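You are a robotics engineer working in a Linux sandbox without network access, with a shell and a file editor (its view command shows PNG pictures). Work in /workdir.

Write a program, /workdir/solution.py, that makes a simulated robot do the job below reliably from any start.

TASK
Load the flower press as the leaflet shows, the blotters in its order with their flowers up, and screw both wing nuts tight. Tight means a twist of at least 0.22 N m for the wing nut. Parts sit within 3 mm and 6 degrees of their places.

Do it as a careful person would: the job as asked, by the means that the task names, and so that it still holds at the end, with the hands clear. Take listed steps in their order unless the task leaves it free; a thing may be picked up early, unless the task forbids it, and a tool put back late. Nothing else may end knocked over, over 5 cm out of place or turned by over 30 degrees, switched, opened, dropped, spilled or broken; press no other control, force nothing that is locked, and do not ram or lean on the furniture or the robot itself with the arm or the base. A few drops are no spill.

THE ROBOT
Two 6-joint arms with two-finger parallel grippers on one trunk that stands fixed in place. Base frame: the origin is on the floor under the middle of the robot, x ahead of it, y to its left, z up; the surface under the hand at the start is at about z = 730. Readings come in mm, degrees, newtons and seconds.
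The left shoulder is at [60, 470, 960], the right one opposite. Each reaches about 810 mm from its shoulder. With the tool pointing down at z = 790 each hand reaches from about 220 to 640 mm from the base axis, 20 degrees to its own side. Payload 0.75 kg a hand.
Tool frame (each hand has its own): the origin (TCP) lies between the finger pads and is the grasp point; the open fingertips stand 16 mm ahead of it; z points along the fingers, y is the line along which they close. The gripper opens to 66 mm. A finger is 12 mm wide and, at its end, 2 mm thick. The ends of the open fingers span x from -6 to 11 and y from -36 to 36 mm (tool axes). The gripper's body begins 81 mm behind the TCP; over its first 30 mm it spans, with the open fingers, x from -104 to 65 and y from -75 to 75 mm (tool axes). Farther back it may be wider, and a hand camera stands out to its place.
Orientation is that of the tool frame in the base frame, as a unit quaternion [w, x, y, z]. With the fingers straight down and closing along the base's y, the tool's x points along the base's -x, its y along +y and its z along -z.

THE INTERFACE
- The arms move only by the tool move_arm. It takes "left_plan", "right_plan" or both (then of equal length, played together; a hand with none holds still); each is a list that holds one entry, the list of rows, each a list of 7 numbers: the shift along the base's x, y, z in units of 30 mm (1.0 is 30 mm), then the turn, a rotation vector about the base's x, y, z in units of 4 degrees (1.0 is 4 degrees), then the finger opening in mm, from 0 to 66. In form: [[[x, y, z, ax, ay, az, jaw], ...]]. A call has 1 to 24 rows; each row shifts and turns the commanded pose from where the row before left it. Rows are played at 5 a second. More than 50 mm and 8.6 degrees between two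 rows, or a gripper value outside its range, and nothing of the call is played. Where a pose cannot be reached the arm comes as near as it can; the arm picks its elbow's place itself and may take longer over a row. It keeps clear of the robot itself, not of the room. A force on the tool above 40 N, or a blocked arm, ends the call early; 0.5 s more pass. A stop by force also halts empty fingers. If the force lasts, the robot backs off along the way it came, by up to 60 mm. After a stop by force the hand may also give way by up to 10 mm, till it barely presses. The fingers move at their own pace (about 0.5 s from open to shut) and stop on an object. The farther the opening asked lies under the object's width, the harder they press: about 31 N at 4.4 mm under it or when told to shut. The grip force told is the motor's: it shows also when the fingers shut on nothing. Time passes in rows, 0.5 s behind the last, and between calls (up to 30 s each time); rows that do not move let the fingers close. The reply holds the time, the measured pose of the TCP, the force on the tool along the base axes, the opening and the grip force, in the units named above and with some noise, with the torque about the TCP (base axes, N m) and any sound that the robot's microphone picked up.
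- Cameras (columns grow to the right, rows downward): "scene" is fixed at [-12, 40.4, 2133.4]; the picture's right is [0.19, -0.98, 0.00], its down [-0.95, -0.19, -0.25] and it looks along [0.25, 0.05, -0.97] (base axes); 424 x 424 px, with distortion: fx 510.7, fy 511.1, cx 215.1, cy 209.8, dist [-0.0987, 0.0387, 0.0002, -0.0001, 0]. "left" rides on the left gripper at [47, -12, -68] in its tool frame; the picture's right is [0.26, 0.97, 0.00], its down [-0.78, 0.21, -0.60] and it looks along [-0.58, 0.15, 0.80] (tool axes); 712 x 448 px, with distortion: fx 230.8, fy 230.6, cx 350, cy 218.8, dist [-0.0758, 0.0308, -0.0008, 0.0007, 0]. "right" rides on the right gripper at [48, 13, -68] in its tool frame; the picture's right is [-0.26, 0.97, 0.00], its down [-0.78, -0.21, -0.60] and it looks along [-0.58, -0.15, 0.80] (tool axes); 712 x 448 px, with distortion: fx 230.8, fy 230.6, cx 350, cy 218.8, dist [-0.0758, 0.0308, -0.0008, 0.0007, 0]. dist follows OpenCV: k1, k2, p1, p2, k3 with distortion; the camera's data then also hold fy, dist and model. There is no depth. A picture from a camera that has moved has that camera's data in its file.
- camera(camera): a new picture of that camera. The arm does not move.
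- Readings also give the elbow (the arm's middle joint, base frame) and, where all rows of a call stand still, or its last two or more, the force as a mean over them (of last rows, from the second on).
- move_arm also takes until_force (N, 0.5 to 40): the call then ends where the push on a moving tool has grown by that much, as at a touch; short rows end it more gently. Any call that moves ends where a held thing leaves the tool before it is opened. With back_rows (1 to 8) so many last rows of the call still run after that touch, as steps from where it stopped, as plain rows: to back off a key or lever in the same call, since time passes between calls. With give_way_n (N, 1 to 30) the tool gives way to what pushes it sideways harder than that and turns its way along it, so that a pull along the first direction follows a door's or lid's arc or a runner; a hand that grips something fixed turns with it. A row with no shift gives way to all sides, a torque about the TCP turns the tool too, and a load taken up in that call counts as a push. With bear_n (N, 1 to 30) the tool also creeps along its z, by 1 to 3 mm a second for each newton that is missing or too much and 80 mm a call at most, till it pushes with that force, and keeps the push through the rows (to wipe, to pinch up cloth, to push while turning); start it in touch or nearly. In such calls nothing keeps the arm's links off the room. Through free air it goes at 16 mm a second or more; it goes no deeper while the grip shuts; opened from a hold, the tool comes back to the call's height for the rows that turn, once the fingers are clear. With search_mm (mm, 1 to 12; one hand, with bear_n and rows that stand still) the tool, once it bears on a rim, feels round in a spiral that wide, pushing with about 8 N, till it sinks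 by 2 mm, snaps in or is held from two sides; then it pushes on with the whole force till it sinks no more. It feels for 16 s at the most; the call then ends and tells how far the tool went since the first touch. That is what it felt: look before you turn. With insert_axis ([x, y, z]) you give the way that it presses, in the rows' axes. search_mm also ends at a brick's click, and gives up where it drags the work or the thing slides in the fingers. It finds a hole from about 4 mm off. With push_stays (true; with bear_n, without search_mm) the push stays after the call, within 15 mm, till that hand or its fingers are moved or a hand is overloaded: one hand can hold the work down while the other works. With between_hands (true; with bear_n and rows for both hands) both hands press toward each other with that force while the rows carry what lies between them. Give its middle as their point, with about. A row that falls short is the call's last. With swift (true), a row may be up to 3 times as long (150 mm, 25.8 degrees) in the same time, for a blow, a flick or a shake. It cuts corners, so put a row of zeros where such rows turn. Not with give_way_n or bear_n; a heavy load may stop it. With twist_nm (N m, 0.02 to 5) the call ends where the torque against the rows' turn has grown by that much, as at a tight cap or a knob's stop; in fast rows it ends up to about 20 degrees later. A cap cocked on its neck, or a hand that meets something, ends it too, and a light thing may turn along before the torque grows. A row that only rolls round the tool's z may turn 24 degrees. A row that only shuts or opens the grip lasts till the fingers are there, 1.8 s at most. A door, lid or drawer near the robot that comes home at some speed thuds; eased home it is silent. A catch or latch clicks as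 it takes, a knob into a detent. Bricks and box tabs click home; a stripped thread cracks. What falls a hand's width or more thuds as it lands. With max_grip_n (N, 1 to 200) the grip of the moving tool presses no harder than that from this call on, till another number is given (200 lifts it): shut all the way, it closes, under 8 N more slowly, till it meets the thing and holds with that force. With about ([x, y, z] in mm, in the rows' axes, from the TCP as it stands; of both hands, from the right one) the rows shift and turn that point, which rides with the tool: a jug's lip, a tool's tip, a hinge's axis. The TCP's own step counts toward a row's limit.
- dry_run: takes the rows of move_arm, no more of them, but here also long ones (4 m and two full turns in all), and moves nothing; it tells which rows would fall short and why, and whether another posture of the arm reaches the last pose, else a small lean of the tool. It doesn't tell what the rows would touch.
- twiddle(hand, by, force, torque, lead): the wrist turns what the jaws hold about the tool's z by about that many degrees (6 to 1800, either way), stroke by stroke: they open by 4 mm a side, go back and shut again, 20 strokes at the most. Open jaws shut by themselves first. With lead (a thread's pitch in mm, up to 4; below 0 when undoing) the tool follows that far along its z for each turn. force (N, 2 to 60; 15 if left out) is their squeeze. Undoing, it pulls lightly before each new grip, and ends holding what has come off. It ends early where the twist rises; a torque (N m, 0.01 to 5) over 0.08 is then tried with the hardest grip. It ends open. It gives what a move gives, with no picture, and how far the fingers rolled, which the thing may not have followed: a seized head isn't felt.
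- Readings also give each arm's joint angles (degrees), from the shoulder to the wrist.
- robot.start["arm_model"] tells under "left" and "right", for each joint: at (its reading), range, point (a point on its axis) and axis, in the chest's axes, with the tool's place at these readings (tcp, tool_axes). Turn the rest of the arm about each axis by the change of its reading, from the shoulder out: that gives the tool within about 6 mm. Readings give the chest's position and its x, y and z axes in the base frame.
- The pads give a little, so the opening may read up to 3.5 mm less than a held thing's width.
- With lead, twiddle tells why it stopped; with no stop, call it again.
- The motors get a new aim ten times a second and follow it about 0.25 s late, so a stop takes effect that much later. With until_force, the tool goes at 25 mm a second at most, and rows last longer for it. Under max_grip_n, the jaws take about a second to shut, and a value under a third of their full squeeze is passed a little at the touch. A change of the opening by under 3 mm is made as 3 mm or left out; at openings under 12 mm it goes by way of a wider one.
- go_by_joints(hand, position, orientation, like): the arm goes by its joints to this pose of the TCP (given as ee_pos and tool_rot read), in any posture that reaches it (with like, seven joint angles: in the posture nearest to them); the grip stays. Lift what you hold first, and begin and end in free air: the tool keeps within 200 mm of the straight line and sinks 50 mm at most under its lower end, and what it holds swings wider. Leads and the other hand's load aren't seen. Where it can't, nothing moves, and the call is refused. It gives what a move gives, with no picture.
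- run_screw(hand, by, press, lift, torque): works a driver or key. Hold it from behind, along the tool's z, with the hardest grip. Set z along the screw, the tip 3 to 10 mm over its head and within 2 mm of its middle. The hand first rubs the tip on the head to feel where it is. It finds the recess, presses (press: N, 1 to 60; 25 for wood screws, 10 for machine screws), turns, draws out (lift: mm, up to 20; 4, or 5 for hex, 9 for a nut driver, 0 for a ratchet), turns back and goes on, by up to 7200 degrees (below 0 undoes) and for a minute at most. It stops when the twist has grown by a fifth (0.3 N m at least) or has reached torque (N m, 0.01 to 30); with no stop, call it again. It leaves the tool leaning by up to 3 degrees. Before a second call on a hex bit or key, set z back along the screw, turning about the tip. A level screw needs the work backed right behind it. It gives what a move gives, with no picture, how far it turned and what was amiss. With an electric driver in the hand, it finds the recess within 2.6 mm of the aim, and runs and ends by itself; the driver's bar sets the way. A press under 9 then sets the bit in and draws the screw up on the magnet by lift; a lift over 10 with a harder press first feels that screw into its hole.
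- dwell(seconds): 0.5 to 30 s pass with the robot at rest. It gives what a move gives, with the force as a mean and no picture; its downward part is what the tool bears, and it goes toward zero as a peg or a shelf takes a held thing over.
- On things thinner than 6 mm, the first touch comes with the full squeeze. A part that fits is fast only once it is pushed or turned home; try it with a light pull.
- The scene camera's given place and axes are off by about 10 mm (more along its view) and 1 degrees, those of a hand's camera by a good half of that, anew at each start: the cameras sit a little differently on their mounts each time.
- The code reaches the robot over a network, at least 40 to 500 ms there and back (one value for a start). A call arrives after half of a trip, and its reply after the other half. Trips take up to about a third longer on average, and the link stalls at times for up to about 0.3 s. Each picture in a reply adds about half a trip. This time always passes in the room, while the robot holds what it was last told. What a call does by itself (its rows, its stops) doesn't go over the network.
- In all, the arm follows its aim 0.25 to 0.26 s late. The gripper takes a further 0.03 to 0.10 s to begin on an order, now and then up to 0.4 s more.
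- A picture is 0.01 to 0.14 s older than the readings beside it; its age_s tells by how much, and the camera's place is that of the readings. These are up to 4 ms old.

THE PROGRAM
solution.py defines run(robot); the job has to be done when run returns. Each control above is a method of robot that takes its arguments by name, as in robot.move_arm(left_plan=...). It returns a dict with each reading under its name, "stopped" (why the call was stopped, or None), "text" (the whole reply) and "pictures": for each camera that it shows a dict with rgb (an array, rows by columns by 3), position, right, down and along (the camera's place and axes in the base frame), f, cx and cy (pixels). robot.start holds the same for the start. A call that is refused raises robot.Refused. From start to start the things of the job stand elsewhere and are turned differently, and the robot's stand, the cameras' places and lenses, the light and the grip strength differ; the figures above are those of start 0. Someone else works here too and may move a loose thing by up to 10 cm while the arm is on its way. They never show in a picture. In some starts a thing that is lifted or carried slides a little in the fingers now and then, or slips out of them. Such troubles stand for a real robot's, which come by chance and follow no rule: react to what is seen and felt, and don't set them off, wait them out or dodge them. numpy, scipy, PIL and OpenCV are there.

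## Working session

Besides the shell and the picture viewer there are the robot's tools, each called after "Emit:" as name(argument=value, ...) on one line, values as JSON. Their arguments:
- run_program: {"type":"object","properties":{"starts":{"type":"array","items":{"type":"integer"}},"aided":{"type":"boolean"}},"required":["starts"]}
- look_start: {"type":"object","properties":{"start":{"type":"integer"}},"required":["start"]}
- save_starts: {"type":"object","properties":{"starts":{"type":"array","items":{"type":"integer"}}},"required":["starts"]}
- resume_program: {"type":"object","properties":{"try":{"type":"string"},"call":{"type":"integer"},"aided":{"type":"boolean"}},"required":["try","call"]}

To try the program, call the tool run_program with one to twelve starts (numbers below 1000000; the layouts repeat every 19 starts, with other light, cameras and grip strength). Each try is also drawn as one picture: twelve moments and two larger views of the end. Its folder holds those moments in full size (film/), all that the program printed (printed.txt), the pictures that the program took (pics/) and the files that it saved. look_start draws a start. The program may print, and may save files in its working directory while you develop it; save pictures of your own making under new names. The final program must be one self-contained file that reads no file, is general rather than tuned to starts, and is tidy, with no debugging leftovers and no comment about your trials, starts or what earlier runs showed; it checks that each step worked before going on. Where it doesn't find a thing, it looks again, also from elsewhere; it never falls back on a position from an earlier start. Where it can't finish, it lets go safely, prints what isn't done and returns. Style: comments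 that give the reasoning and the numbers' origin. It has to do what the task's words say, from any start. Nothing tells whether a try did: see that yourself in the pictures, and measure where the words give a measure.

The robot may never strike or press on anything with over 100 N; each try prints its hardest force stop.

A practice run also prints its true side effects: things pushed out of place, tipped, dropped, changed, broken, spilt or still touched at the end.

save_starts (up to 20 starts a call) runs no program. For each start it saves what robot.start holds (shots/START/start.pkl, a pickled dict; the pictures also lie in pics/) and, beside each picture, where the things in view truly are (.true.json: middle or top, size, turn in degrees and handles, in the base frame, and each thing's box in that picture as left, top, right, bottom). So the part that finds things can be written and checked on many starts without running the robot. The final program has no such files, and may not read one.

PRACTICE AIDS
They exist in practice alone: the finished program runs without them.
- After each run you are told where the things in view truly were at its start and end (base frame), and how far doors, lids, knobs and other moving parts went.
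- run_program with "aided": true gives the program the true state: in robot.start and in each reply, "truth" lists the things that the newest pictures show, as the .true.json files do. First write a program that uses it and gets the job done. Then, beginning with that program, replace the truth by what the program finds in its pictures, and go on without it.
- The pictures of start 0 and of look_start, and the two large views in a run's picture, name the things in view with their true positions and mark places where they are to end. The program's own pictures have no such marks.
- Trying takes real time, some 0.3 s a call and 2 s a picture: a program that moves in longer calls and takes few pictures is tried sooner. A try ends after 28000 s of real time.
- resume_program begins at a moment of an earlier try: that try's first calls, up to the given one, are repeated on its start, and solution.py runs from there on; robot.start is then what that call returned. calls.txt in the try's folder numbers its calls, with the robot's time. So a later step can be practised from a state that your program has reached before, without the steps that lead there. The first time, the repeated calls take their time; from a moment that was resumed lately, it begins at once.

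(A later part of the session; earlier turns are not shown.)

```bash
cd /workdir; cat src/60_bench.py src/70_stack.py
```

```text
# ---------------------------------------------------------------- getting about, looking round, taking hold

ATTEMPTS = 6


class Bench:
    """The two arms, and what is known of the things before them."""

    def __init__(self, robot):
        self.robot = robot
        mat = find_mat(View(robot.start["pictures"]["scene"]))
        if mat is None:
            raise Trouble("the mat isn't in sight")
        self.arms = [Arm(robot, hand, inv(mat)) for hand in HANDS]
        self.press = self.overview = None
        self.press_home = None  # the press's pose at the start
        self.loose = []  # the sheets and washers that still lie about
        self.nut_places = []
        self.layers, self.washers, self.nuts = [], set(), {}  # what is on the bolts, the last two by the press's end

    # ---- getting about

    def travel(self, arm, goal, jaw=None):
        """Go up, over everything on the mat, and straight down to a pose in free air."""
        start, end = aloft(arm.tool, arm.held), aloft(goal, arm.held)
        path = arm.line(arm.q, start) if start[2, 3] > arm.tool[2, 3] + 3 else [arm.q]
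        if arm.adrift:
            arm.follow(path)
            arm.restate()
            path = [arm.q]
        for bow in range(0, 121, 30):
            over = arm.swing(path[-1], arm.joints_for(end), bow)
            if all(lowest(T, arm.held) > SAFE_Z - 8 and before_leaflet(T, OPEN) for T in map(arm.tool_at, over[::2])):
                break
        down = arm.line(over[-1], goal) if end[2, 3] > goal[2, 3] else []
        arm.follow(path[1:] + over + down, jaw)

    def park(self, arm):
        """Up and out to its own end of the mat, clear of the other arm."""
        goal = pose(rot(EZ * -90 * arm.side) @ DOWN, [-40, arm.side * 420, 210])
        if norm(goal[:3, 3] - arm.tool[:3, 3]) > 40:
            self.travel(arm, goal)

    def work_with(self, arm):
        for other in self.arms:
            if other is not arm:
                self.park(other)

    # ---- looking round

    def survey_poses(self, arm, attempt):
        """Viewpoints over this arm's half of the mat; each attempt has its own, as glare and shade may hide a thing."""
        aside = min(attempt, 1) * 35 * rot(EZ * 120 * attempt) @ EY
        spots = ((-110, 200, 330, 0), (80, 200, 300, 0), (0, 280, 260, -90), (-110, 50, 270, -90))
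        poses = [arm.viewpoint(aside + [x, y * arm.side, 0], distance, yaw * arm.side) for x, y, distance, yaw in spots]
        return [T for T in poses if T is not None]

    def survey(self, attempt):
        """Look over the whole mat. The first time, the same pictures calibrate the arms."""
        views = []
        for arm in sorted(self.arms, key=lambda arm: arm.side * arm.tool[1, 3]):  # the one nearer the middle first
            self.work_with(arm)
            pictures = []
            for T in self.survey_poses(arm, attempt):
                self.travel(arm, T, OPEN)
                pictures.append(arm.still_snapshot())
            if arm.calibrated:
                views += [arm.look(picture) for picture in pictures]
                continue
            views += arm.calibrate(pictures + [self.robot.start["pictures"][arm.hand]])
            for other in self.arms:
                if not other.calibrated:
                    other.base = arm.base
        self.take_stock(views)

    def take_stock(self, views):
        press = Overview(views).press(self.press)
        if press is None:
            raise Trouble("the press isn't in sight")
        if self.press is None:
            self.press_home = press.T
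        else:
            press.top = self.press.top
        self.press = press
        for view in views:
            for corners in [press.stack()] + (press.bolts(self.nuts) if self.nuts else []):
                view.add_screen(corners, press)
        overview = self.overview = Overview(views)
        clear = ~covers(press.T, BASE_HALF + 3, overview.points)
        sheets = overview.sheets(clear)
        for sheet in sheets:
            clear &= ~covers(sheet.T, SHEET_HALF + 4, overview.points)
        self.loose = sheets + overview.washers(clear)
        self.nut_places = overview.brass(clear)
        note("stock", press.place[:2], [(p.kind[:2], *p.place.round().astype(int).tolist()) for p in self.loose], np.round(self.nut_places).tolist()) #DEV
        keep("survey", views, press, *self.loose) #DEV

    def look(self, arm):
        view = arm.look()
        if self.press.top > BASE_TOP:
            view.add_screen(self.press.stack())
        return view

    def see_press(self, view, glimpse=False):
        """Fit the press anew. In a glimpse, too little of it may show for that."""
        before = self.press.T
        self.press.see([view])
        note("  press", self.press.place[:2], "%.1f" % heading(self.press.T[:3, 0]), self.press.seen, self.press.expected, view.locked) #DEV
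        if glimpse and self.press.expected < 20:
            self.press.T = before
        elif self.press.seen < 10 or self.press.share < 0.5:
            raise Trouble("the press isn't where it was")

    def see_part(self, arm, part):
        view, before = self.look(arm), part.T
        part.see([view])
        note("  part", part.place, part.T[2, :2], part.seen, part.expected, view.locked) #DEV
        keep("part", [view], part) #DEV
        if part.expected < 20:  # the fingers hide it
            part.T = before
        elif part.share < 0.5:
            raise Trouble(f"the {part.kind} isn't where it was")

    def see_held(self, arm):
        """Measure how the held part sits. Between the pads it can slide and pivot, at times a good way."""
        view = self.look(arm)
        part, tool, fits = arm.held, arm.tool, []
        to_part = lever(part.place - tool[:3, 3]) @ both_axes(tool)
        for scale, reaches in ((1, (4, 3, 2)), (2, (14, 8, 4, 2)), (4, (30, 20, 14, 8, 4, 2))):
            part.T = tool @ part.in_hand
            refit([view], part, reaches, scale ** 2 * to_part @ spread([2, 0.6, 1], [1, 3, 0.7]) @ to_part.T)
            fits.append((part.share - 0.03 * scale, part.T))
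            if part.share > 0.85:
                break
        share, part.T = max(fits, key=lambda found: found[0])
        note("  held", gap(inv(tool) @ part.T, part.in_hand), "%.2f" % share, len(fits), part.expected, view.locked) #DEV
        keep("held", [view], part) #DEV
        if share < 0.35:
            raise Trouble(f"the {part.kind} isn't in the fingers as it was")
        part.in_hand = inv(tool) @ part.T
        return view

    def obstacles(self, but=None):
        nuts = [place + box_corners((18, 18), -7, 13) for place in self.nut_places[:2 - len(self.nuts)]
                if but is None or norm((place - but.place)[:2]) > 20]
        return self.press.solids(self.nuts) + [part.corners() for part in self.loose if part is not but] + nuts

    # ---- taking hold and letting go

    def pick(self, arm, part, grip):
        """Take a part, looking at it again and again on the way down, and lift it."""
        self.work_with(arm)
        self.travel(arm, aloft(grip.on(part)), grip.opening)
        arm.restate()
        for height in (22, 0):
            self.see_part(arm, part)
            goal = shifted(grip.on(part), height * EZ)
            arm.move(goal, speed=25 if height else 12)
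            arm.settle(goal, (1.5, 1.5, 3 if height else 1.5, 1.2, 1.2, 2))
        if goal[2, 3] > (part.T @ grip.T)[2, 3] + 1:  # it lies so low that the fingertips have to touch the floor
            arm.dip(arm.tool[2, 3] - goal[2, 3] + 2.5)
        self.see_part(arm, part)
        note("  at grip", gap(inv(part.T) @ arm.tool, inv(part.T) @ grip.on(part))) #DEV
        arm.grip(0, grip.squeeze)
        note("  opening", arm.opening) #DEV
        if not grip.width - 4 < arm.opening < grip.width + 3:
            arm.grip(grip.opening)
            raise Trouble(f"the fingers missed the {part.kind}")
        # The fingers have drawn it into their middle.
        arm.held, part.origin, part.grip = part, part.T, grip
        part.in_hand = inv(arm.tool) @ part.T
        part.in_hand[1, 3] -= (inv(arm.tool) @ grip.on(part))[1, 3]
        arm.move(shifted(arm.tool, 12 * EZ), aloft(arm.tool, part), speed=25)
        self.see_held(arm)

    def release(self, arm):
        """Open, back off along the fingers and rise."""
        arm.grip(arm.held.grip.opening)
        part, arm.held = arm.held, None
        part.in_hand = None
        back = shifted(arm.tool, 6 * EZ - 20 * arm.tool[:3, 2])
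        arm.move(back, speed=12)
        arm.move(aloft(arm.tool))

    def set_down(self, arm, place):
        """Put the held part down in a pose, pressing it on lightly so that it doesn't fall."""
        part = arm.held
        self.travel(arm, shifted(place @ inv(part.in_hand), 15 * EZ))
        self.see_held(arm)
        goal = tips_over(place @ inv(part.in_hand), arm.opening, floor_at(place[:3, 3]))
        arm.settle(arm.above(goal, 4), (2, 2, 1.5, 2, 2, 4))
        arm.dip(arm.tool[2, 3] - goal[2, 3] + 1.5)
        keep("down", [self.look(arm)], part) #DEV
        self.release(arm)

    def thread(self, arm, seat, tolerance, push_on):
        """Bring the held part's holes over the bolts; seat(height) is its pose there.

        There is a millimetre of play, and moves land as far off. So the hand hovers,
        corrects, and dips; if the part then sits on the bolts' ends, it rises and tries again, a little
        to either side along the fingers' width, which the camera tells least well.
        """
        part = arm.held

        def hover(nudge):
            goal = seat(BOLT_TOP - 0.7) @ inv(part.in_hand)
            goal = shifted(goal, nudge * unit(goal[:3, 0] * [1, 1, 0]))
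            arm.settle(arm.above(goal, 5), tolerance, seat(BOLT_TOP)[:3, 3], 12, dipping=True)

        for nudge in (0, 0, 0.8, -0.8, 0, 1.6, -1.6, 0):
            hover(nudge)
            self.see_held(arm)
            hover(nudge)
            part.T = arm.tool @ part.in_hand
            note("  hover", (apply(part.T, part.holes) - apply(seat(BOLT_TOP), part.holes)).ravel()) #DEV
            for _ in range(2):
                arm.dip(part.height_over_bolts() + 3)
                self.see_held(arm)
                note("  down", (apply(part.T, part.holes) - apply(seat(BOLT_TOP), part.holes)).ravel()) #DEV
                if part.height_over_bolts() < 1:
                    break
            if part.height_over_bolts() < -1:
                push_on()
                self.see_held(arm)
                note("  pushed", (apply(part.T, part.holes) - apply(seat(BOLT_TOP), part.holes)).ravel()) #DEV
                if part.height_over_bolts() < -part.sure_depth:
                    part.threaded = True
                    return
            arm.dip(min(part.height_over_bolts(), 0) - 5)
            self.see_press(self.see_held(arm), glimpse=True)
        raise Trouble(f"the {part.kind} doesn't go over the bolts")

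    def free_hands(self):
        """Put back what a hand still holds, unless it is on the bolts already, and rise."""
        for arm in self.arms:
            if arm.held:
                arm.grip(arm.jaw)
                if arm.opening > 3 and not arm.held.threaded:
                    try:
                        self.set_down(arm, arm.held.origin)
                    except Trouble as trouble:
                        print(f"Putting a part back: {trouble}.")
            if arm.held:
                self.release(arm)
            elif arm.jaw < 10:
                arm.grip(50)
            self.travel(arm, aloft(arm.tool))

    def persist(self, step, *details):
        """Try a step till it works; after a mishap, free the hands and look at everything afresh."""
        for attempt in range(ATTEMPTS):
            try:
                if attempt or self.press is None:
                    self.free_hands()
                    self.survey(attempt)
                return step(self, *details)
            except Trouble as trouble:
                note("TROUBLE", trouble) #DEV
                if attempt == ATTEMPTS - 1:
                    raise


class Grip:
    """A way to take a part: the tool's pose in its frame, how wide to open, what to expect, and how hard to press."""

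    def __init__(self, T, opening, width, squeeze=31):
        self.T, self.opening, self.width, self.squeeze = T, opening, width, squeeze

    def on(self, part):
        return tips_over(part.T @ self.T, self.opening, floor_at(part.place, 5))


# ---------------------------------------------------------------- stacking the sheets and the washers

def read_order(bench):
    """The blotters' order, from the leaflet."""
    left, right = bench.arms
    for arm, eye in ((left, (-20, 110, 280)), (right, (-20, -60, 280)), (left, (20, 20, 250)), (right, (20, -150, 250))):
        T = reading_pose(arm, np.array(eye, float))
        if arm.reaches(T):
            bench.work_with(arm)
            bench.travel(arm, T)
            view = arm.look()
            order = read_leaflet(view)
            note("leaflet", arm.hand, order, view.dbg[:3]) #DEV
            if order:
                return order
    raise Trouble("the leaflet can't be read")


def sheet_seat(press, sheet):
    """The sheet's pose on the bolts at any height, lying the way round that it does."""
    flip = 0 if sheet.T[:3, 1] @ press.T[:3, 1] > 0 else 180
    return lambda height: press.T @ pose(rot(EZ * flip), height * EZ)


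def plan_sheet(bench, sheet):
    """The arm and the grip that reach both the sheet and the press.

    The grip is across the sheet near one end, from where the camera sees both holes. For a far press it lies
    nearer the end and the hand leans back; close to the robot's platform the hand tilts away from that.
    """
    seat, obstacles, options = sheet_seat(bench.press, sheet), bench.obstacles(but=sheet), []
    squeeze = 31 if sheet.kind == "top board" else 15  # card mustn't buckle
    for arm in bench.arms:
        end = np.sign(sheet.T[:3, 1] @ (arm.shoulder - bench.press.place))
        for offset, lean, tilt in product((55, 66, 78), range(0, 43, 3), (0, 3, -3, 6, -6, 9, -9)):
            depth = min(sheet.thick / 2 + 3.5, 7) + 0.2 * abs(tilt)
            T = grasp(np.array([0, end * offset, sheet.thick / 2]), end * EY, depth, lean, tilt)
            cost = lean + 0.3 * offset + 4 * abs(tilt) + 0.05 * norm(sheet.place - arm.shoulder)
            options.append((cost, arm, Grip(T, OPEN, 2 * SHEET_HALF[0], squeeze)))
    for _, arm, grip in sorted(options, key=lambda option: option[0]):
        T = grip.on(sheet)
        if (has_room(arm, T, OPEN, obstacles) and arm.reaches(T, MAX_STRETCH - 5)
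                and has_room(arm, seat(bench.press.top) @ grip.T, OPEN, bench.press.bolts())
                and arm.reaches(seat(BOLT_TOP) @ grip.T, MAX_STRETCH - 5)):
            return arm, grip
    raise Trouble(f"the {sheet.kind} is out of reach")


def carry_to_bolts(bench, arm, seat):
    """Stop short of the press to see where it is, since the load will hide it, and go on to just over the bolts."""
    part = arm.held
    aside = -(85 if isinstance(part, Sheet) else 45) * bench.press.T[:3, 0]
    bench.travel(arm, aloft(shifted(seat(BOLT_TOP) @ inv(part.in_hand), aside), part))
    bench.see_press(bench.see_held(arm))
    arm.move(*(seat(BOLT_TOP + height) @ inv(part.in_hand) for height in (20, 7)), speed=25)
    bench.see_held(arm)


def take_loose(bench, kind, goal, plan):
    """Pick up the loose part of a kind that is nearest its goal and within reach."""
    trouble = Trouble(f"no {kind} is in sight")
    for part in sorted((part for part in bench.loose if part.kind == kind), key=lambda part: norm(part.place - goal)):
        try:
            arm, grip = plan(part)
        except Trouble as why:
            trouble = why
            continue
        note("take", kind, arm.hand, part.place, grip.T[:3, 3], grip.T[:3, 2]) #DEV
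        bench.pick(arm, part, grip)
        bench.loose.remove(part)
        return arm, part
    raise trouble


def slide_on_sheet(bench, arm):
    """Thread the held sheet on, take it down to the stack and let go."""
    sheet, press = arm.held, bench.press
    seat = sheet_seat(press, sheet)

    def lower(height, speed):
        # The fingertips stand out below the sheet; they pass beside the stack, but would land on the base.
        arm.move(tips_over(seat(height) @ inv(sheet.in_hand), arm.opening, BASE_TOP + 0.7), speed=speed)

    carry_to_bolts(bench, arm, seat)
    bench.thread(arm, seat, (0.7, 0.7, 2.5, 0.7, 1, 0.45), lambda: lower(BOLT_TOP - 9, 6))
    bench.layers.append(sheet)
    press.top += sheet.thick
    lower(press.top - sheet.thick, 8)
    bench.see_held(arm)
    note("  bottom", sheet.place[2] - press.top + sheet.thick) #DEV
    bench.release(arm)


def kind_on_top(press, view):
    top = shifted(press.T, press.top * EZ)
    if view.shows(apply(top, box_corners((22, 44), 0, 0)), press).all():
        return sheet_kind(lambda points: view.sample(view.project(apply(top, points))))
    return None


def load_sheet(bench, kind, level):
    """Put a sheet of this kind on the stack, as its layer number level."""
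    press, views = bench.press, bench.overview.views
    if len(bench.layers) == level:
        arm, _ = take_loose(bench, kind, press.place, lambda part: plan_sheet(bench, part))
        slide_on_sheet(bench, arm)
        views = [arm.look()]
    note("  on top", [kind_on_top(press, view) for view in views], sheet_kind.dbg) #DEV
    if kind not in (kind_on_top(press, view) for view in views):
        raise Trouble(f"the {kind} isn't on top of the stack")


def plan_washer(bench, washer, end):
    """The arm, the grip across the washer's bar, and the washer's turn on the bolt."""
    press, obstacles, options = bench.press, bench.obstacles(but=washer), []
    turns = (0, 180, -25, 25, 155, 205) if washer.place[2] > BAR_TOP / 2 else range(0, 360, 30)
    for arm, turn, lean, tilt in product(bench.arms, turns, range(0, 41, 4), (0, 4, -4, 8, -8)):
        T = grasp(Washer.THICK / 2 * EZ, rot(EZ * turn) @ EY, 4, lean, tilt)
        inward = arm.shoulder - washer.place
        cost = lean + 3 * abs(tilt) + 0.2 * norm(inward) + 0.1 * angle_between(washer.T[:3, :3] @ T[:3, 0], inward)
        cost += 0.2 * norm(arm.shoulder - press.bolt(end)) + 0.4 * abs(wrap(turn, 180))
        options.append((cost, arm, Grip(T, 36, 2 * Washer.RADIUS)))
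    for _, arm, grip in sorted(options, key=lambda option: option[0]):
        turn = heading(arm.shoulder - press.bolt(end)) - heading(grip.T[:3, 0])  # the camera towards the shoulder
        T = pose(rot(EZ * turn), press.bolt(end)) @ grip.T
        if (has_room(arm, grip.on(washer), grip.opening, obstacles)
                and has_room(arm, T, grip.opening, [press.stack()]) and arm.reaches(T, MAX_STRETCH - 5)):
            washer.turn = turn
            return arm, grip
    raise Trouble("the washer is out of reach")


def load_washer(bench, end):
    """Put a washer over the bolt at one end. It is let go there: it would jam if the hand led it down."""
    press, views = bench.press, bench.overview.views

    def seat(height):
        return pose(rot(EZ * washer.turn), press.bolt(end, height))

    def push_on():
        if washer.height_over_bolts() > -3:
            arm.dip(washer.height_over_bolts() + 4.5)

    if end not in bench.washers:
        arm, washer = take_loose(bench, "washer", press.bolt(end), lambda part: plan_washer(bench, part, end))
        carry_to_bolts(bench, arm, seat)
        bench.thread(arm, seat, (0.6, 0.6, 3, 2, 2, 3), push_on)
        bench.washers.add(end)
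        bench.release(arm)
        views = [arm.look()]
    seated = Washer(pose(np.eye(3), press.bolt(end, press.top)))
    seated.see(views)
    note("  washer", seated.place - press.bolt(end, press.top), seated.seen, seated.expected) #DEV
    keep("washer", views, seated) #DEV
    if seated.share < 0.4 or norm(seated.place - press.bolt(end, press.top)) > 3:
        if len(bench.washers) + sum(part.kind == "washer" for part in bench.loose) > 2:
            bench.washers.remove(end)
        raise Trouble("the washer isn't on the top board")
```

```bash
cd /workdir; cat src/72_nuts.py src/74_press.py src/76_screw.py src/90_run.py
```

```text
# ---------------------------------------------------------------- bringing a wing nut to its bolt
# A nut lies on its side, but has to be turned with the hand upright. So it is first stood up on a bare spot:
# a hand that leans one way as it takes it and the other way as it puts it down turns it by a right angle.

# Where a nut can be taken: a point, the line across it, its width there, and a price for a poorer hold.
NUT_HOLDS = [(np.array([0, 11, 12]), rot(EX * -31) @ EY, 9.5, 0),  # one wing by its edges
             (np.array([0, -11, 12]), rot(EX * 31) @ EY, 9.5, 0),
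             (np.array([0, 0, 15]), EY, 35.2, 20),  # both wing tips
             (np.array([5, 0, 4.4]), EZ, 8.7, 10),  # the hub by its ends, clear of the wings
             (np.array([-5, 0, 4.4]), EZ, 8.7, 10),
             (np.array([0, 0, 5]), EX, 14.0, 10)]  # the hub by its sides


def screwing_arm(bench, end, press=None, stretch=MAX_STRETCH - 2):
    """The arm that can work upright over the bolt at this end, or None."""
    T = pose(DOWN, (press or bench.press).bolt(end, BOLT_TOP + 15))
    arm = min(bench.arms, key=lambda arm: arm.stretch(T))
    return arm if arm.stretch(T) < stretch else None


def nut_grips(nut):
    """Ways to take a nut as it lies, each with its price.

    The pads should lie flat on it. Where room or reach forbid that they may be a little askew: the nut yields.
    """
    for (point, across, width, price), side in product(NUT_HOLDS, (-1, 1)):
        closing = side * nut.T[:3, :3] @ across
        slope = angle_between(closing, -EZ) - 90
        if abs(slope) < 33:
            for lean, tilt, turn in product(range(-48, 49, 4), (0, -7, 7, -14, 14), (0, -12, 12)):
                T = grasp(apply(nut.T, point), rot(EZ * turn) @ np.cross(EZ, closing), 4.5, lean, tilt - slope)
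                grip = Grip(inv(nut.T) @ T, width + 10, width)
                lost = grip.on(nut)[2, 3] - T[2, 3]  # of the pads' depth, because the floor is in the way
                if lost < 4.5:
                    yield price + 1.5 * abs(tilt) + 1.5 * abs(turn) + 4 * lost + 0.1 * abs(lean), grip


def upright_grip(arm, nut, obstacles):
    """The grip on a standing nut's wing tips with the tool's axis along the thread, or None."""
    grips = [Grip(grasp(side * PAD_X * EX + 14 * EZ, side * EX, 7), 50, 35.2) for side in (-1, 1)]
    grips = [grip for grip in grips if has_room(arm, grip.on(nut), grip.opening, obstacles)]
    return min(grips, key=lambda grip: abs(arm.wound(grip.on(nut))), default=None)


class NutMove:
    """Plans to move a nut to a bare spot, on its way to the bolt at one end."""

    GOOD = 40  # the price of a sound plan; one for a nut that lies handy is about 25

    def __init__(self, bench, nut, end):
        self.bench, self.nut, self.end = bench, nut, end
        self.obstacles = bench.obstacles(but=nut)
        self.grips = sorted(nut_grips(nut), key=lambda option: option[0])
        spots = level_grid(MAT_HALF - 30, 35, 0).reshape(-1, 3)
        bare = bench.overview.at(bench.overview.elbow_room, spots) > 28
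        bare &= ~covers(bench.press.T, BASE_HALF + 40, spots)
        self.spots = sorted(spots[bare], key=lambda spot: norm(spot - bench.press.bolt(end)))[:25]

    def rests(self, in_hand, stand):
        """(price, pose at the origin) for letting go of the held nut, with the hand clear of the mat.

        Stood up, it may lean by 20 degrees, which keeps the hand higher: it topples only beyond 40.
        """
        axis = unit(np.cross(EZ, in_hand[2, :3]))
        attitudes = [(lean, rot(axis * lean)) for lean in (0, 5, 10, 15, 20)] if stand else [(0, self.nut.T[:3, :3])]
        rests = [(price, pose(R, -(np.vstack(self.nut.solids) @ R[2]).min() * EZ)) for price, R in attitudes]
        body = apply(inv(in_hand), np.vstack(HAND_BODY))
        return [(price, T) for price, T in rests if apply(T, body)[:, 2].min() > LOW_THINGS + 5][:2]

    def place(self, arm, in_hand, stand):
        """The cheapest (price, pose) to put the held nut down at, or None: standing where the bolt's arm
        can take it upright, or else lying as it does, but where and turned so that it can be stood up."""
        options, checks = [], 0
        for (price, rest), (rank, spot) in product(self.rests(in_hand, stand), enumerate(self.spots)):
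            # The wrist is most at ease with the fingers, or else the nut's foot, pointing away from the shoulder.
            way = (rest @ inv(in_hand))[:3, 2] if stand else -rest[:3, 2]
            easy = heading(spot - arm.shoulder) - heading(way)
            options += [(price + 0.1 * abs(turn) + 0.3 * rank, easy + turn, spot, rest) for turn in range(-180, 180, 30)]
        for price, yaw, spot, rest in sorted(options, key=lambda option: option[0]):
            T = pose(rot(EZ * yaw), spot) @ rest
            tool = T @ inv(in_hand)
            if (arm.stretch(tool) > MAX_STRETCH - 10 or not has_room(arm, tool, 20, self.obstacles)
                    or arm.joints_for(tool)[4] < 25):
                continue
            if stand:
                stood = Nut(pose(rot(EZ * heading(T[:3, 0])), T[:3, 3] * [1, 1, 0]))
                if upright_grip(screwing_arm(self.bench, self.end), stood, self.obstacles):
                    return price, T
            elif NutMove(self.bench, Nut(T), self.end).plan(True, self.GOOD, first=True):
                return price, T
            elif (checks := checks + 1) > 12:
                break
        return None

    def plan(self, stand, limit, first=False):
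        """The cheapest (or the first) plan under a price limit, as (arm, grip); None if there is none."""
        best = None
        arms = sorted(self.bench.arms, key=lambda arm: norm(self.nut.place - arm.shoulder))
        for (price, grip), arm in product(self.grips, arms):
            if price >= limit or (first and best):
                break
            T = grip.on(self.nut)
            in_hand = inv(T) @ self.nut.T
            if (arm.stretch(T) < MAX_STRETCH - 2 and any(price + more < limit for more, _ in self.rests(in_hand, stand))
                    and has_room(arm, T, grip.opening, self.obstacles)):
                found = self.place(arm, in_hand, stand)
                if found and price + found[0] < limit:
                    best, limit = (arm, grip), price + found[0]
        self.dbg = limit #DEV
        return best

    def carry_out(self):
        """Stand the nut up, or else bring it to where that goes well. Returns where it is then."""
        for stand, limit in ((True, self.GOOD + 5), (False, 35), (True, 80), (False, 120)):
            plan = self.plan(stand, limit, first=not stand)
            if plan:
                arm, grip = plan
                note("move nut", "stand" if stand else "lay", arm.hand, "%.0f" % self.dbg, grip.width, "lean %.0f" % angle_between(grip.on(self.nut)[:3, 2], -EZ)) #DEV
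                self.bench.pick(arm, self.nut, grip)
                self.nut.T = self.nut.origin
                found = self.place(arm, self.nut.in_hand, stand)  # it never sits in the fingers quite as planned
                if found is None:
                    raise Trouble("the wing nut sits askew in the fingers")
                note("  to", "%.0f" % found[0], found[1][:3, 3], found[1][2, :3], arm.joints_for(found[1] @ inv(self.nut.in_hand))) #DEV
                self.bench.set_down(arm, found[1])
                return apply(found[1], NUT_MIDDLE)
        raise Trouble("the wing nut is out of reach")


def look_for_nut(bench, place):
    """Look at a place from close by and from two sides. Returns the nut there, or None."""
    arm = min(bench.arms, key=lambda arm: norm(place - arm.shoulder))
    bench.work_with(arm)
    views = []
    for distance, yaw in ((165, 0), (150, -70 * arm.side)):
        T = arm.viewpoint(place, distance, yaw)
        if T is not None and arm.reaches(aloft(T), MAX_STRETCH + 10):
            T = aloft(T)
            bench.travel(arm, T if off_platform(arm, T, OPEN) else shifted(T, 20 * EZ), OPEN)
            views.append(bench.look(arm))
    nut = recognise_nut(views, place)
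    note("  nut?", place.round(), nut and (nut.place, nut.T[2, :3], "%.2f" % nut.share)) #DEV
    keep("nut", views, *([nut] if nut else [])) #DEV
    return nut


def fetch_nut(bench):
    """Find a nut and take it upright by its wing tips. Returns the arm, and the end whose bolt it is for."""
    nut = None
    while nut is None:
        if not bench.nut_places:
            raise Trouble("no wing nut is in sight")
        # The farther one goes first: the hand has to lean low over the bolts for it.
        distances = [min(norm(place - arm.shoulder) for arm in bench.arms) for place in bench.nut_places]
        nut = look_for_nut(bench, bench.nut_places.pop(np.argmax(distances[:2 - len(bench.nuts)])))
    end = min((end for end in ENDS if end not in bench.nuts), key=lambda end: norm(nut.place - bench.press.bolt(end)))
    arm = screwing_arm(bench, end)
    for _ in range(5):
        grip = nut.stands and upright_grip(arm, nut, bench.obstacles(but=nut))
        if grip:
            bench.pick(arm, nut, grip)
            return arm, end
        nut = look_for_nut(bench, NutMove(bench, nut, end).carry_out())
        if nut is None:
            raise Trouble("the wing nut isn't where it was put")
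    raise Trouble("the wing nut won't stand")


def start_nut(bench, count):
    """Set a nut on a free bolt, so that there are count of them, and give it a first turn."""
    if len(bench.nuts) >= count:
        return
    bring_within_reach(bench)
    arm, end = fetch_nut(bench)
    nut, press = arm.held, bench.press

    def wound(yaw):
        return arm.wound(pose(rot(EZ * yaw), press.bolt(end)) @ inv(nut.in_hand))

    def seat(height):
        return pose(rot(EZ * yaw), press.bolt(end, height))

    def turn_on(angle):
        arm.bear(2)
        arm.roll(angle, 16)

    yaw = min(range(0, 360, 5), key=lambda yaw: abs(wound(yaw) - 160))
    try:
        carry_to_bolts(bench, arm, seat)
        # The bolt's first 6 mm are plain: the nut slides down them as it begins to turn.
        bench.thread(arm, seat, (0.6, 0.6, 3, 1, 1, 5), lambda: turn_on(80))
        turn_on(arm.wound() + 160)
        bench.see_held(arm)
        note("  started", nut.place - press.bolt(end)) #DEV
    finally:
        if nut.threaded:
            bench.nuts[end] = nut
    arm.bear(0)
    bench.release(arm)


# ---------------------------------------------------------------- sliding the press
# Where the press stands far off, no arm reaches one of its bolts upright. It is then drawn nearer by its
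# top board, whose holes take the bolts along, and slid back in the end.

def sweep_is_bare(bench, goal):
    """Whether the base meets nothing on its way to a pose."""
    press, overview = bench.press, bench.overview
    outline = level_grid(BASE_HALF + 6, 4, 0).reshape(-1, 3)
    points = np.vstack([apply(moved(press.T, share * gap(goal, press.T)), outline) for share in (0.25, 0.5, 0.75, 1)])
    points = points[~covers(press.T, BASE_HALF + 9, points)]
    return (overview.at(overview.elbow_room, points) > 0).all()


def slide_press(bench, goal):
    board, options = bench.layers[-1], []
    for arm, side, offset, lean in product(bench.arms, (-1, 1), (0, 25), range(0, 41, 4)):
        T = grasp(np.array([0, side * offset, bench.press.top - 3]), side * EY, 5, lean)  # in the press's frame
        options.append((lean + 0.3 * offset + 0.1 * arm.stretch(bench.press.T @ T), arm, T))
    for _, arm, grip in sorted(options, key=lambda option: option[0]):
        if all(has_room(arm, T @ grip, OPEN, Press(T).bolts(bench.nuts)) and arm.stretch(T @ grip) < MAX_STRETCH - 8
               for T in (bench.press.T, goal)):
            break
    else:
        raise Trouble("the press is out of reach")
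    note("slide", arm.hand, grip[:3, 3], gap(goal, bench.press.T)) #DEV
    press = bench.press
    bench.work_with(arm)
    bench.travel(arm, aloft(shifted(press.T @ grip, -60 * press.T[:3, 0])), OPEN)
    arm.restate()
    bench.see_press(bench.look(arm))
    bench.travel(arm, shifted(press.T @ grip, 15 * EZ))
    bench.look(arm)
    arm.move(press.T @ grip, speed=12)
    arm.settle(press.T @ grip, (1.5, 3, 1.5, 1.5, 1.5, 1.5))
    arm.grip(0, 31)
    if abs(arm.opening - 2 * SHEET_HALF[0]) > 5:
        raise Trouble(f"the fingers missed the {board.kind}")
    grip = inv(press.T) @ arm.tool
    arm.move(goal @ grip, speed=8)
    # The drag holds the soft arm back by some millimetres; aim that much farther.
    arm.move(moved(goal @ grip, gap(goal @ grip, arm.tool) * [1, 1, 0, 0, 0, 1]), speed=8)
    arm.bear(0)
    press.T = arm.tool @ inv(grip)
    press.T = pose(rot(EZ * heading(press.T[:3, 0])), press.place * [1, 1, 0])
    arm.grip(OPEN)
    bench.travel(arm, aloft(shifted(arm.tool, -60 * press.T[:3, 0])))
    bench.see_press(bench.look(arm))


def bring_within_reach(bench):
    """Slide the press, if need be and by as little as will do, till both bolts can be worked upright."""
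    if all(screwing_arm(bench, end) for end in ENDS):
        return
    steps = product(range(-70, 1, 7), range(-70, 71, 7), range(-28, 29, 4))
    for x, y, turn in sorted(steps, key=lambda step: norm(step[:2]) + 0.9 * abs(step[2])):
        goal = moved(bench.press.T, np.array([x, y, 0, 0, 0, turn], float))
        if all(screwing_arm(bench, end, Press(goal), MAX_STRETCH - 12) for end in ENDS) and sweep_is_bare(bench, goal):
            slide_press(bench, goal)
            bench.survey(0)
            if all(screwing_arm(bench, end) for end in ENDS):
                return
            break
    raise Trouble("a bolt is out of reach")


def slide_back(bench):
    """Bring the press back to where it stood at the start, if the way is free."""
    for _ in range(3):
        astray = gap(bench.press_home, bench.press.T)
        if (norm(astray[:2]) < 2 and abs(astray[5]) < 1.5) or not sweep_is_bare(bench, bench.press_home):
            return
        slide_press(bench, bench.press_home)


# ---------------------------------------------------------------- screwing a nut down
# The fingers take the hub and lie against the wings, so they can't slip round; the wrist turns half a
# turn, opens and goes back. The thread has a pitch of 1 mm.

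# The twist is read from the motors, with 0.05 N m of friction and 0.04 of noise in it; the job asks for 0.22 N m.
TIGHT = 0.32  # N m, over what a free nut reads
SNUG = 0.12
WRIST_END = -165.0  # of its range of 175 degrees


def see_on_bolt(bench, arm, end):
    """Fit the nut on its bolt, starting from the turn that it should have."""
    nut, view = bench.nuts[end], bench.look(arm)
    bench.see_press(view)
    yaw, height, fits = heading(nut.T[:3, 0]), nut.place[2], []
    for turn in (0, *(sign * step for step in range(10, 91, 10) for sign in (1, -1))):
        nut.T = pose(rot(EZ * (yaw + turn)), bench.press.bolt(end, height))
        refit([view], nut, (6, 3, 2), spread([1.5, 1.5, 0.7], [0.5, 0.5, 8]))
        fits.append((nut.share, nut.T))
        if nut.share > 0.7:
            break
    share, nut.T = max(fits, key=lambda found: found[0])
    note("  on bolt", nut.place - bench.press.bolt(end, bench.press.top + Washer.THICK), "%.0f %.2f" % (heading(nut.T[:3, 0]), share), len(fits)) #DEV
    if share < 0.4:
        keep("on bolt", [view], nut) #DEV
        raise Trouble("the wing nut isn't on its bolt")


def hub_pose(arm, nut):
    """The tool over the hub, turned 22 degrees on so that its pads already touch the wings; the wrist wound back."""
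    grip = grasp(np.array([PAD_X, 0, 4.3]), EX, 0)
    poses = [pose(rot(EZ * (heading(nut.T[:3, 0]) + turn)), nut.place) @ grip for turn in (68, 248)]
    return min(poses, key=lambda T: abs(arm.wound(T) - 78))


def twist(arm):
    """The twist on the tool, as a mean over a moment's rest."""
    arm.send([[0, 0, 0, 0, 0, 0, arm.jaw]] * 4)
    return float(arm.reply[f"{arm.hand}_ft_torque"][2])


def run_down(arm, nut):
    """Half a turn, or less if the nut meets its washer. A light push keeps the thread from lifting the press."""
    arm.bear(1)
    wound = arm.wound() #DEV
    nut.seated = bool(arm.roll(min(180, arm.wound() - WRIST_END), 14, twist_nm=SNUG))
    if not nut.seated:
        nut.free_twists.append(twist(arm))
    note("  stroke", "%.0f" % (wound - arm.wound()), nut.seated, arm.reply[f"{arm.hand}_ft_torque"][2], arm.reply[f"{arm.hand}_contact_force"], "tips %.1f" % (arm.tool[2, 3] - 74)) #DEV


def tighten(arm, nut, washer_top):
    """Turn on by 6 degrees at a time, which adds some 0.05 N m, till two readings in a row say that it is tight.

    The hand bears down meanwhile, or the press would turn along on the mat. That may make the fingers slip
    down the hub; on the washer their friction would pass for twist, so they then have to take hold anew.
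    """
    twists, push = [0.0, 0.0], 4
    arm.bear(push)
    while arm.wound() > WRIST_END and push < 14:
        arm.roll(6, 2)
        twists.append(twist(arm) - np.median(nut.free_twists))
        note("    step %.0f %.2f" % (arm.wound(), arm.reply[f"{arm.hand}_ft_torque"][2]), arm.reply[f"{arm.hand}_contact_force"], "tips %.1f" % (arm.tool[2, 3] - 74)) #DEV
        if arm.tool[2, 3] - TIP_Z < washer_top + 1:
            break
        now = np.mean(twists[-2:])
        if now >= TIGHT:
            nut.tight = True
            break
        if len(twists) > 7 and now < SNUG / 2:  # it still turns freely
            nut.seated = False
            break
        if len(twists) > 5 and SNUG < now < np.mean(twists[-5:-3]) + 0.03:  # the press turns along
            push += 3
            arm.bear(push)


def screw_down(bench, end, finish):
    """Turn the nut at this end down to its washer and, to finish, tight."""
    arm, nut = screwing_arm(bench, end, stretch=MAX_STRETCH + 8), bench.nuts[end]
    if arm is None:
        raise Trouble("a bolt is out of reach")
    bench.work_with(arm)
    bench.travel(arm, aloft(hub_pose(arm, nut)), 50)
    arm.restate()
    see_on_bolt(bench, arm, end)
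    arm.move(shifted(hub_pose(arm, nut), 25 * EZ))
    see_on_bolt(bench, arm, end)
    arm.move(hub_pose(arm, nut), speed=10)
    nut.tight = False
    for _ in range(24):  # 5 mm of thread take 11 strokes
        see_on_bolt(bench, arm, end)
        if nut.tight if finish else nut.seated:
            bench.travel(arm, aloft(arm.tool))
            return
        arm.roll(arm.wound() - arm.wound(hub_pose(arm, nut)), 22)
        arm.settle(hub_pose(arm, nut), (1.2, 1.5, 1.5, 1.5, 1.5, 6))
        arm.grip(0, 31)
        if not 9 < arm.opening < 18:
            raise Trouble("the fingers missed the wing nut's hub")
        wound = arm.wound()
        if nut.seated:
            tighten(arm, nut, bench.press.top + Washer.THICK)
        else:
            run_down(arm, nut)
        turned = wound - arm.wound()
        nut.T = pose(rot(EZ * (heading(nut.T[:3, 0]) - turned)), nut.place - turned / 360 * EZ)
        arm.bear(0)
        arm.grip(50)
        if arm.adrift:
            arm.restate()
    raise Trouble("the wing nut doesn't get tight")


# ---------------------------------------------------------------- the job

def plan_steps(blotters):
    """The leaflet's steps: (what it gets done, function, its details)."""
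    kinds = [kind for blotter in blotters for kind in ("card", blotter)] + ["card", "top board"]
    steps = [(f"laying layer {level + 1}, the {kind}", load_sheet, kind, level) for level, kind in enumerate(kinds)]
    steps += [(f"putting on the {side} washer", load_washer, end) for side, end in zip(HANDS, ENDS)]
    steps += [("looking for the wing nuts", Bench.survey, 0)]
    steps += [(f"setting on wing nut {count}", start_nut, count) for count in (1, 2)]
    # Both are run down before either is tightened, so that the top board stays level.
    steps += [(f"running the {side} nut down", screw_down, end, False) for side, end in zip(HANDS, ENDS)]
    steps += [(f"tightening the {side} nut", screw_down, end, True) for side, end in zip(HANDS[::-1], ENDS[::-1])]
    steps += [("checking that the right nut is still tight", screw_down, ENDS[1], True)]
    return steps + [("sliding the press back", slide_back)]


def run(robot):
    to_do, bench = [("reading the leaflet and all that it shows",)], None
    try:
        bench = Bench(robot)
        to_do = plan_steps(bench.persist(read_order))
        while to_do:
            bench.persist(*to_do[0][1:])
            to_do.pop(0)
    except (Trouble, robot.Refused) as trouble:
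        print(f"Stopped because {trouble}. Not done: {'; '.join(step[0] for step in to_do)}.")
    if bench:
        try:
            bench.free_hands()
            for arm in bench.arms:
                bench.park(arm)
        except (Trouble, robot.Refused) as trouble:
            print(f"The hands may not be clear: {trouble}.")
```

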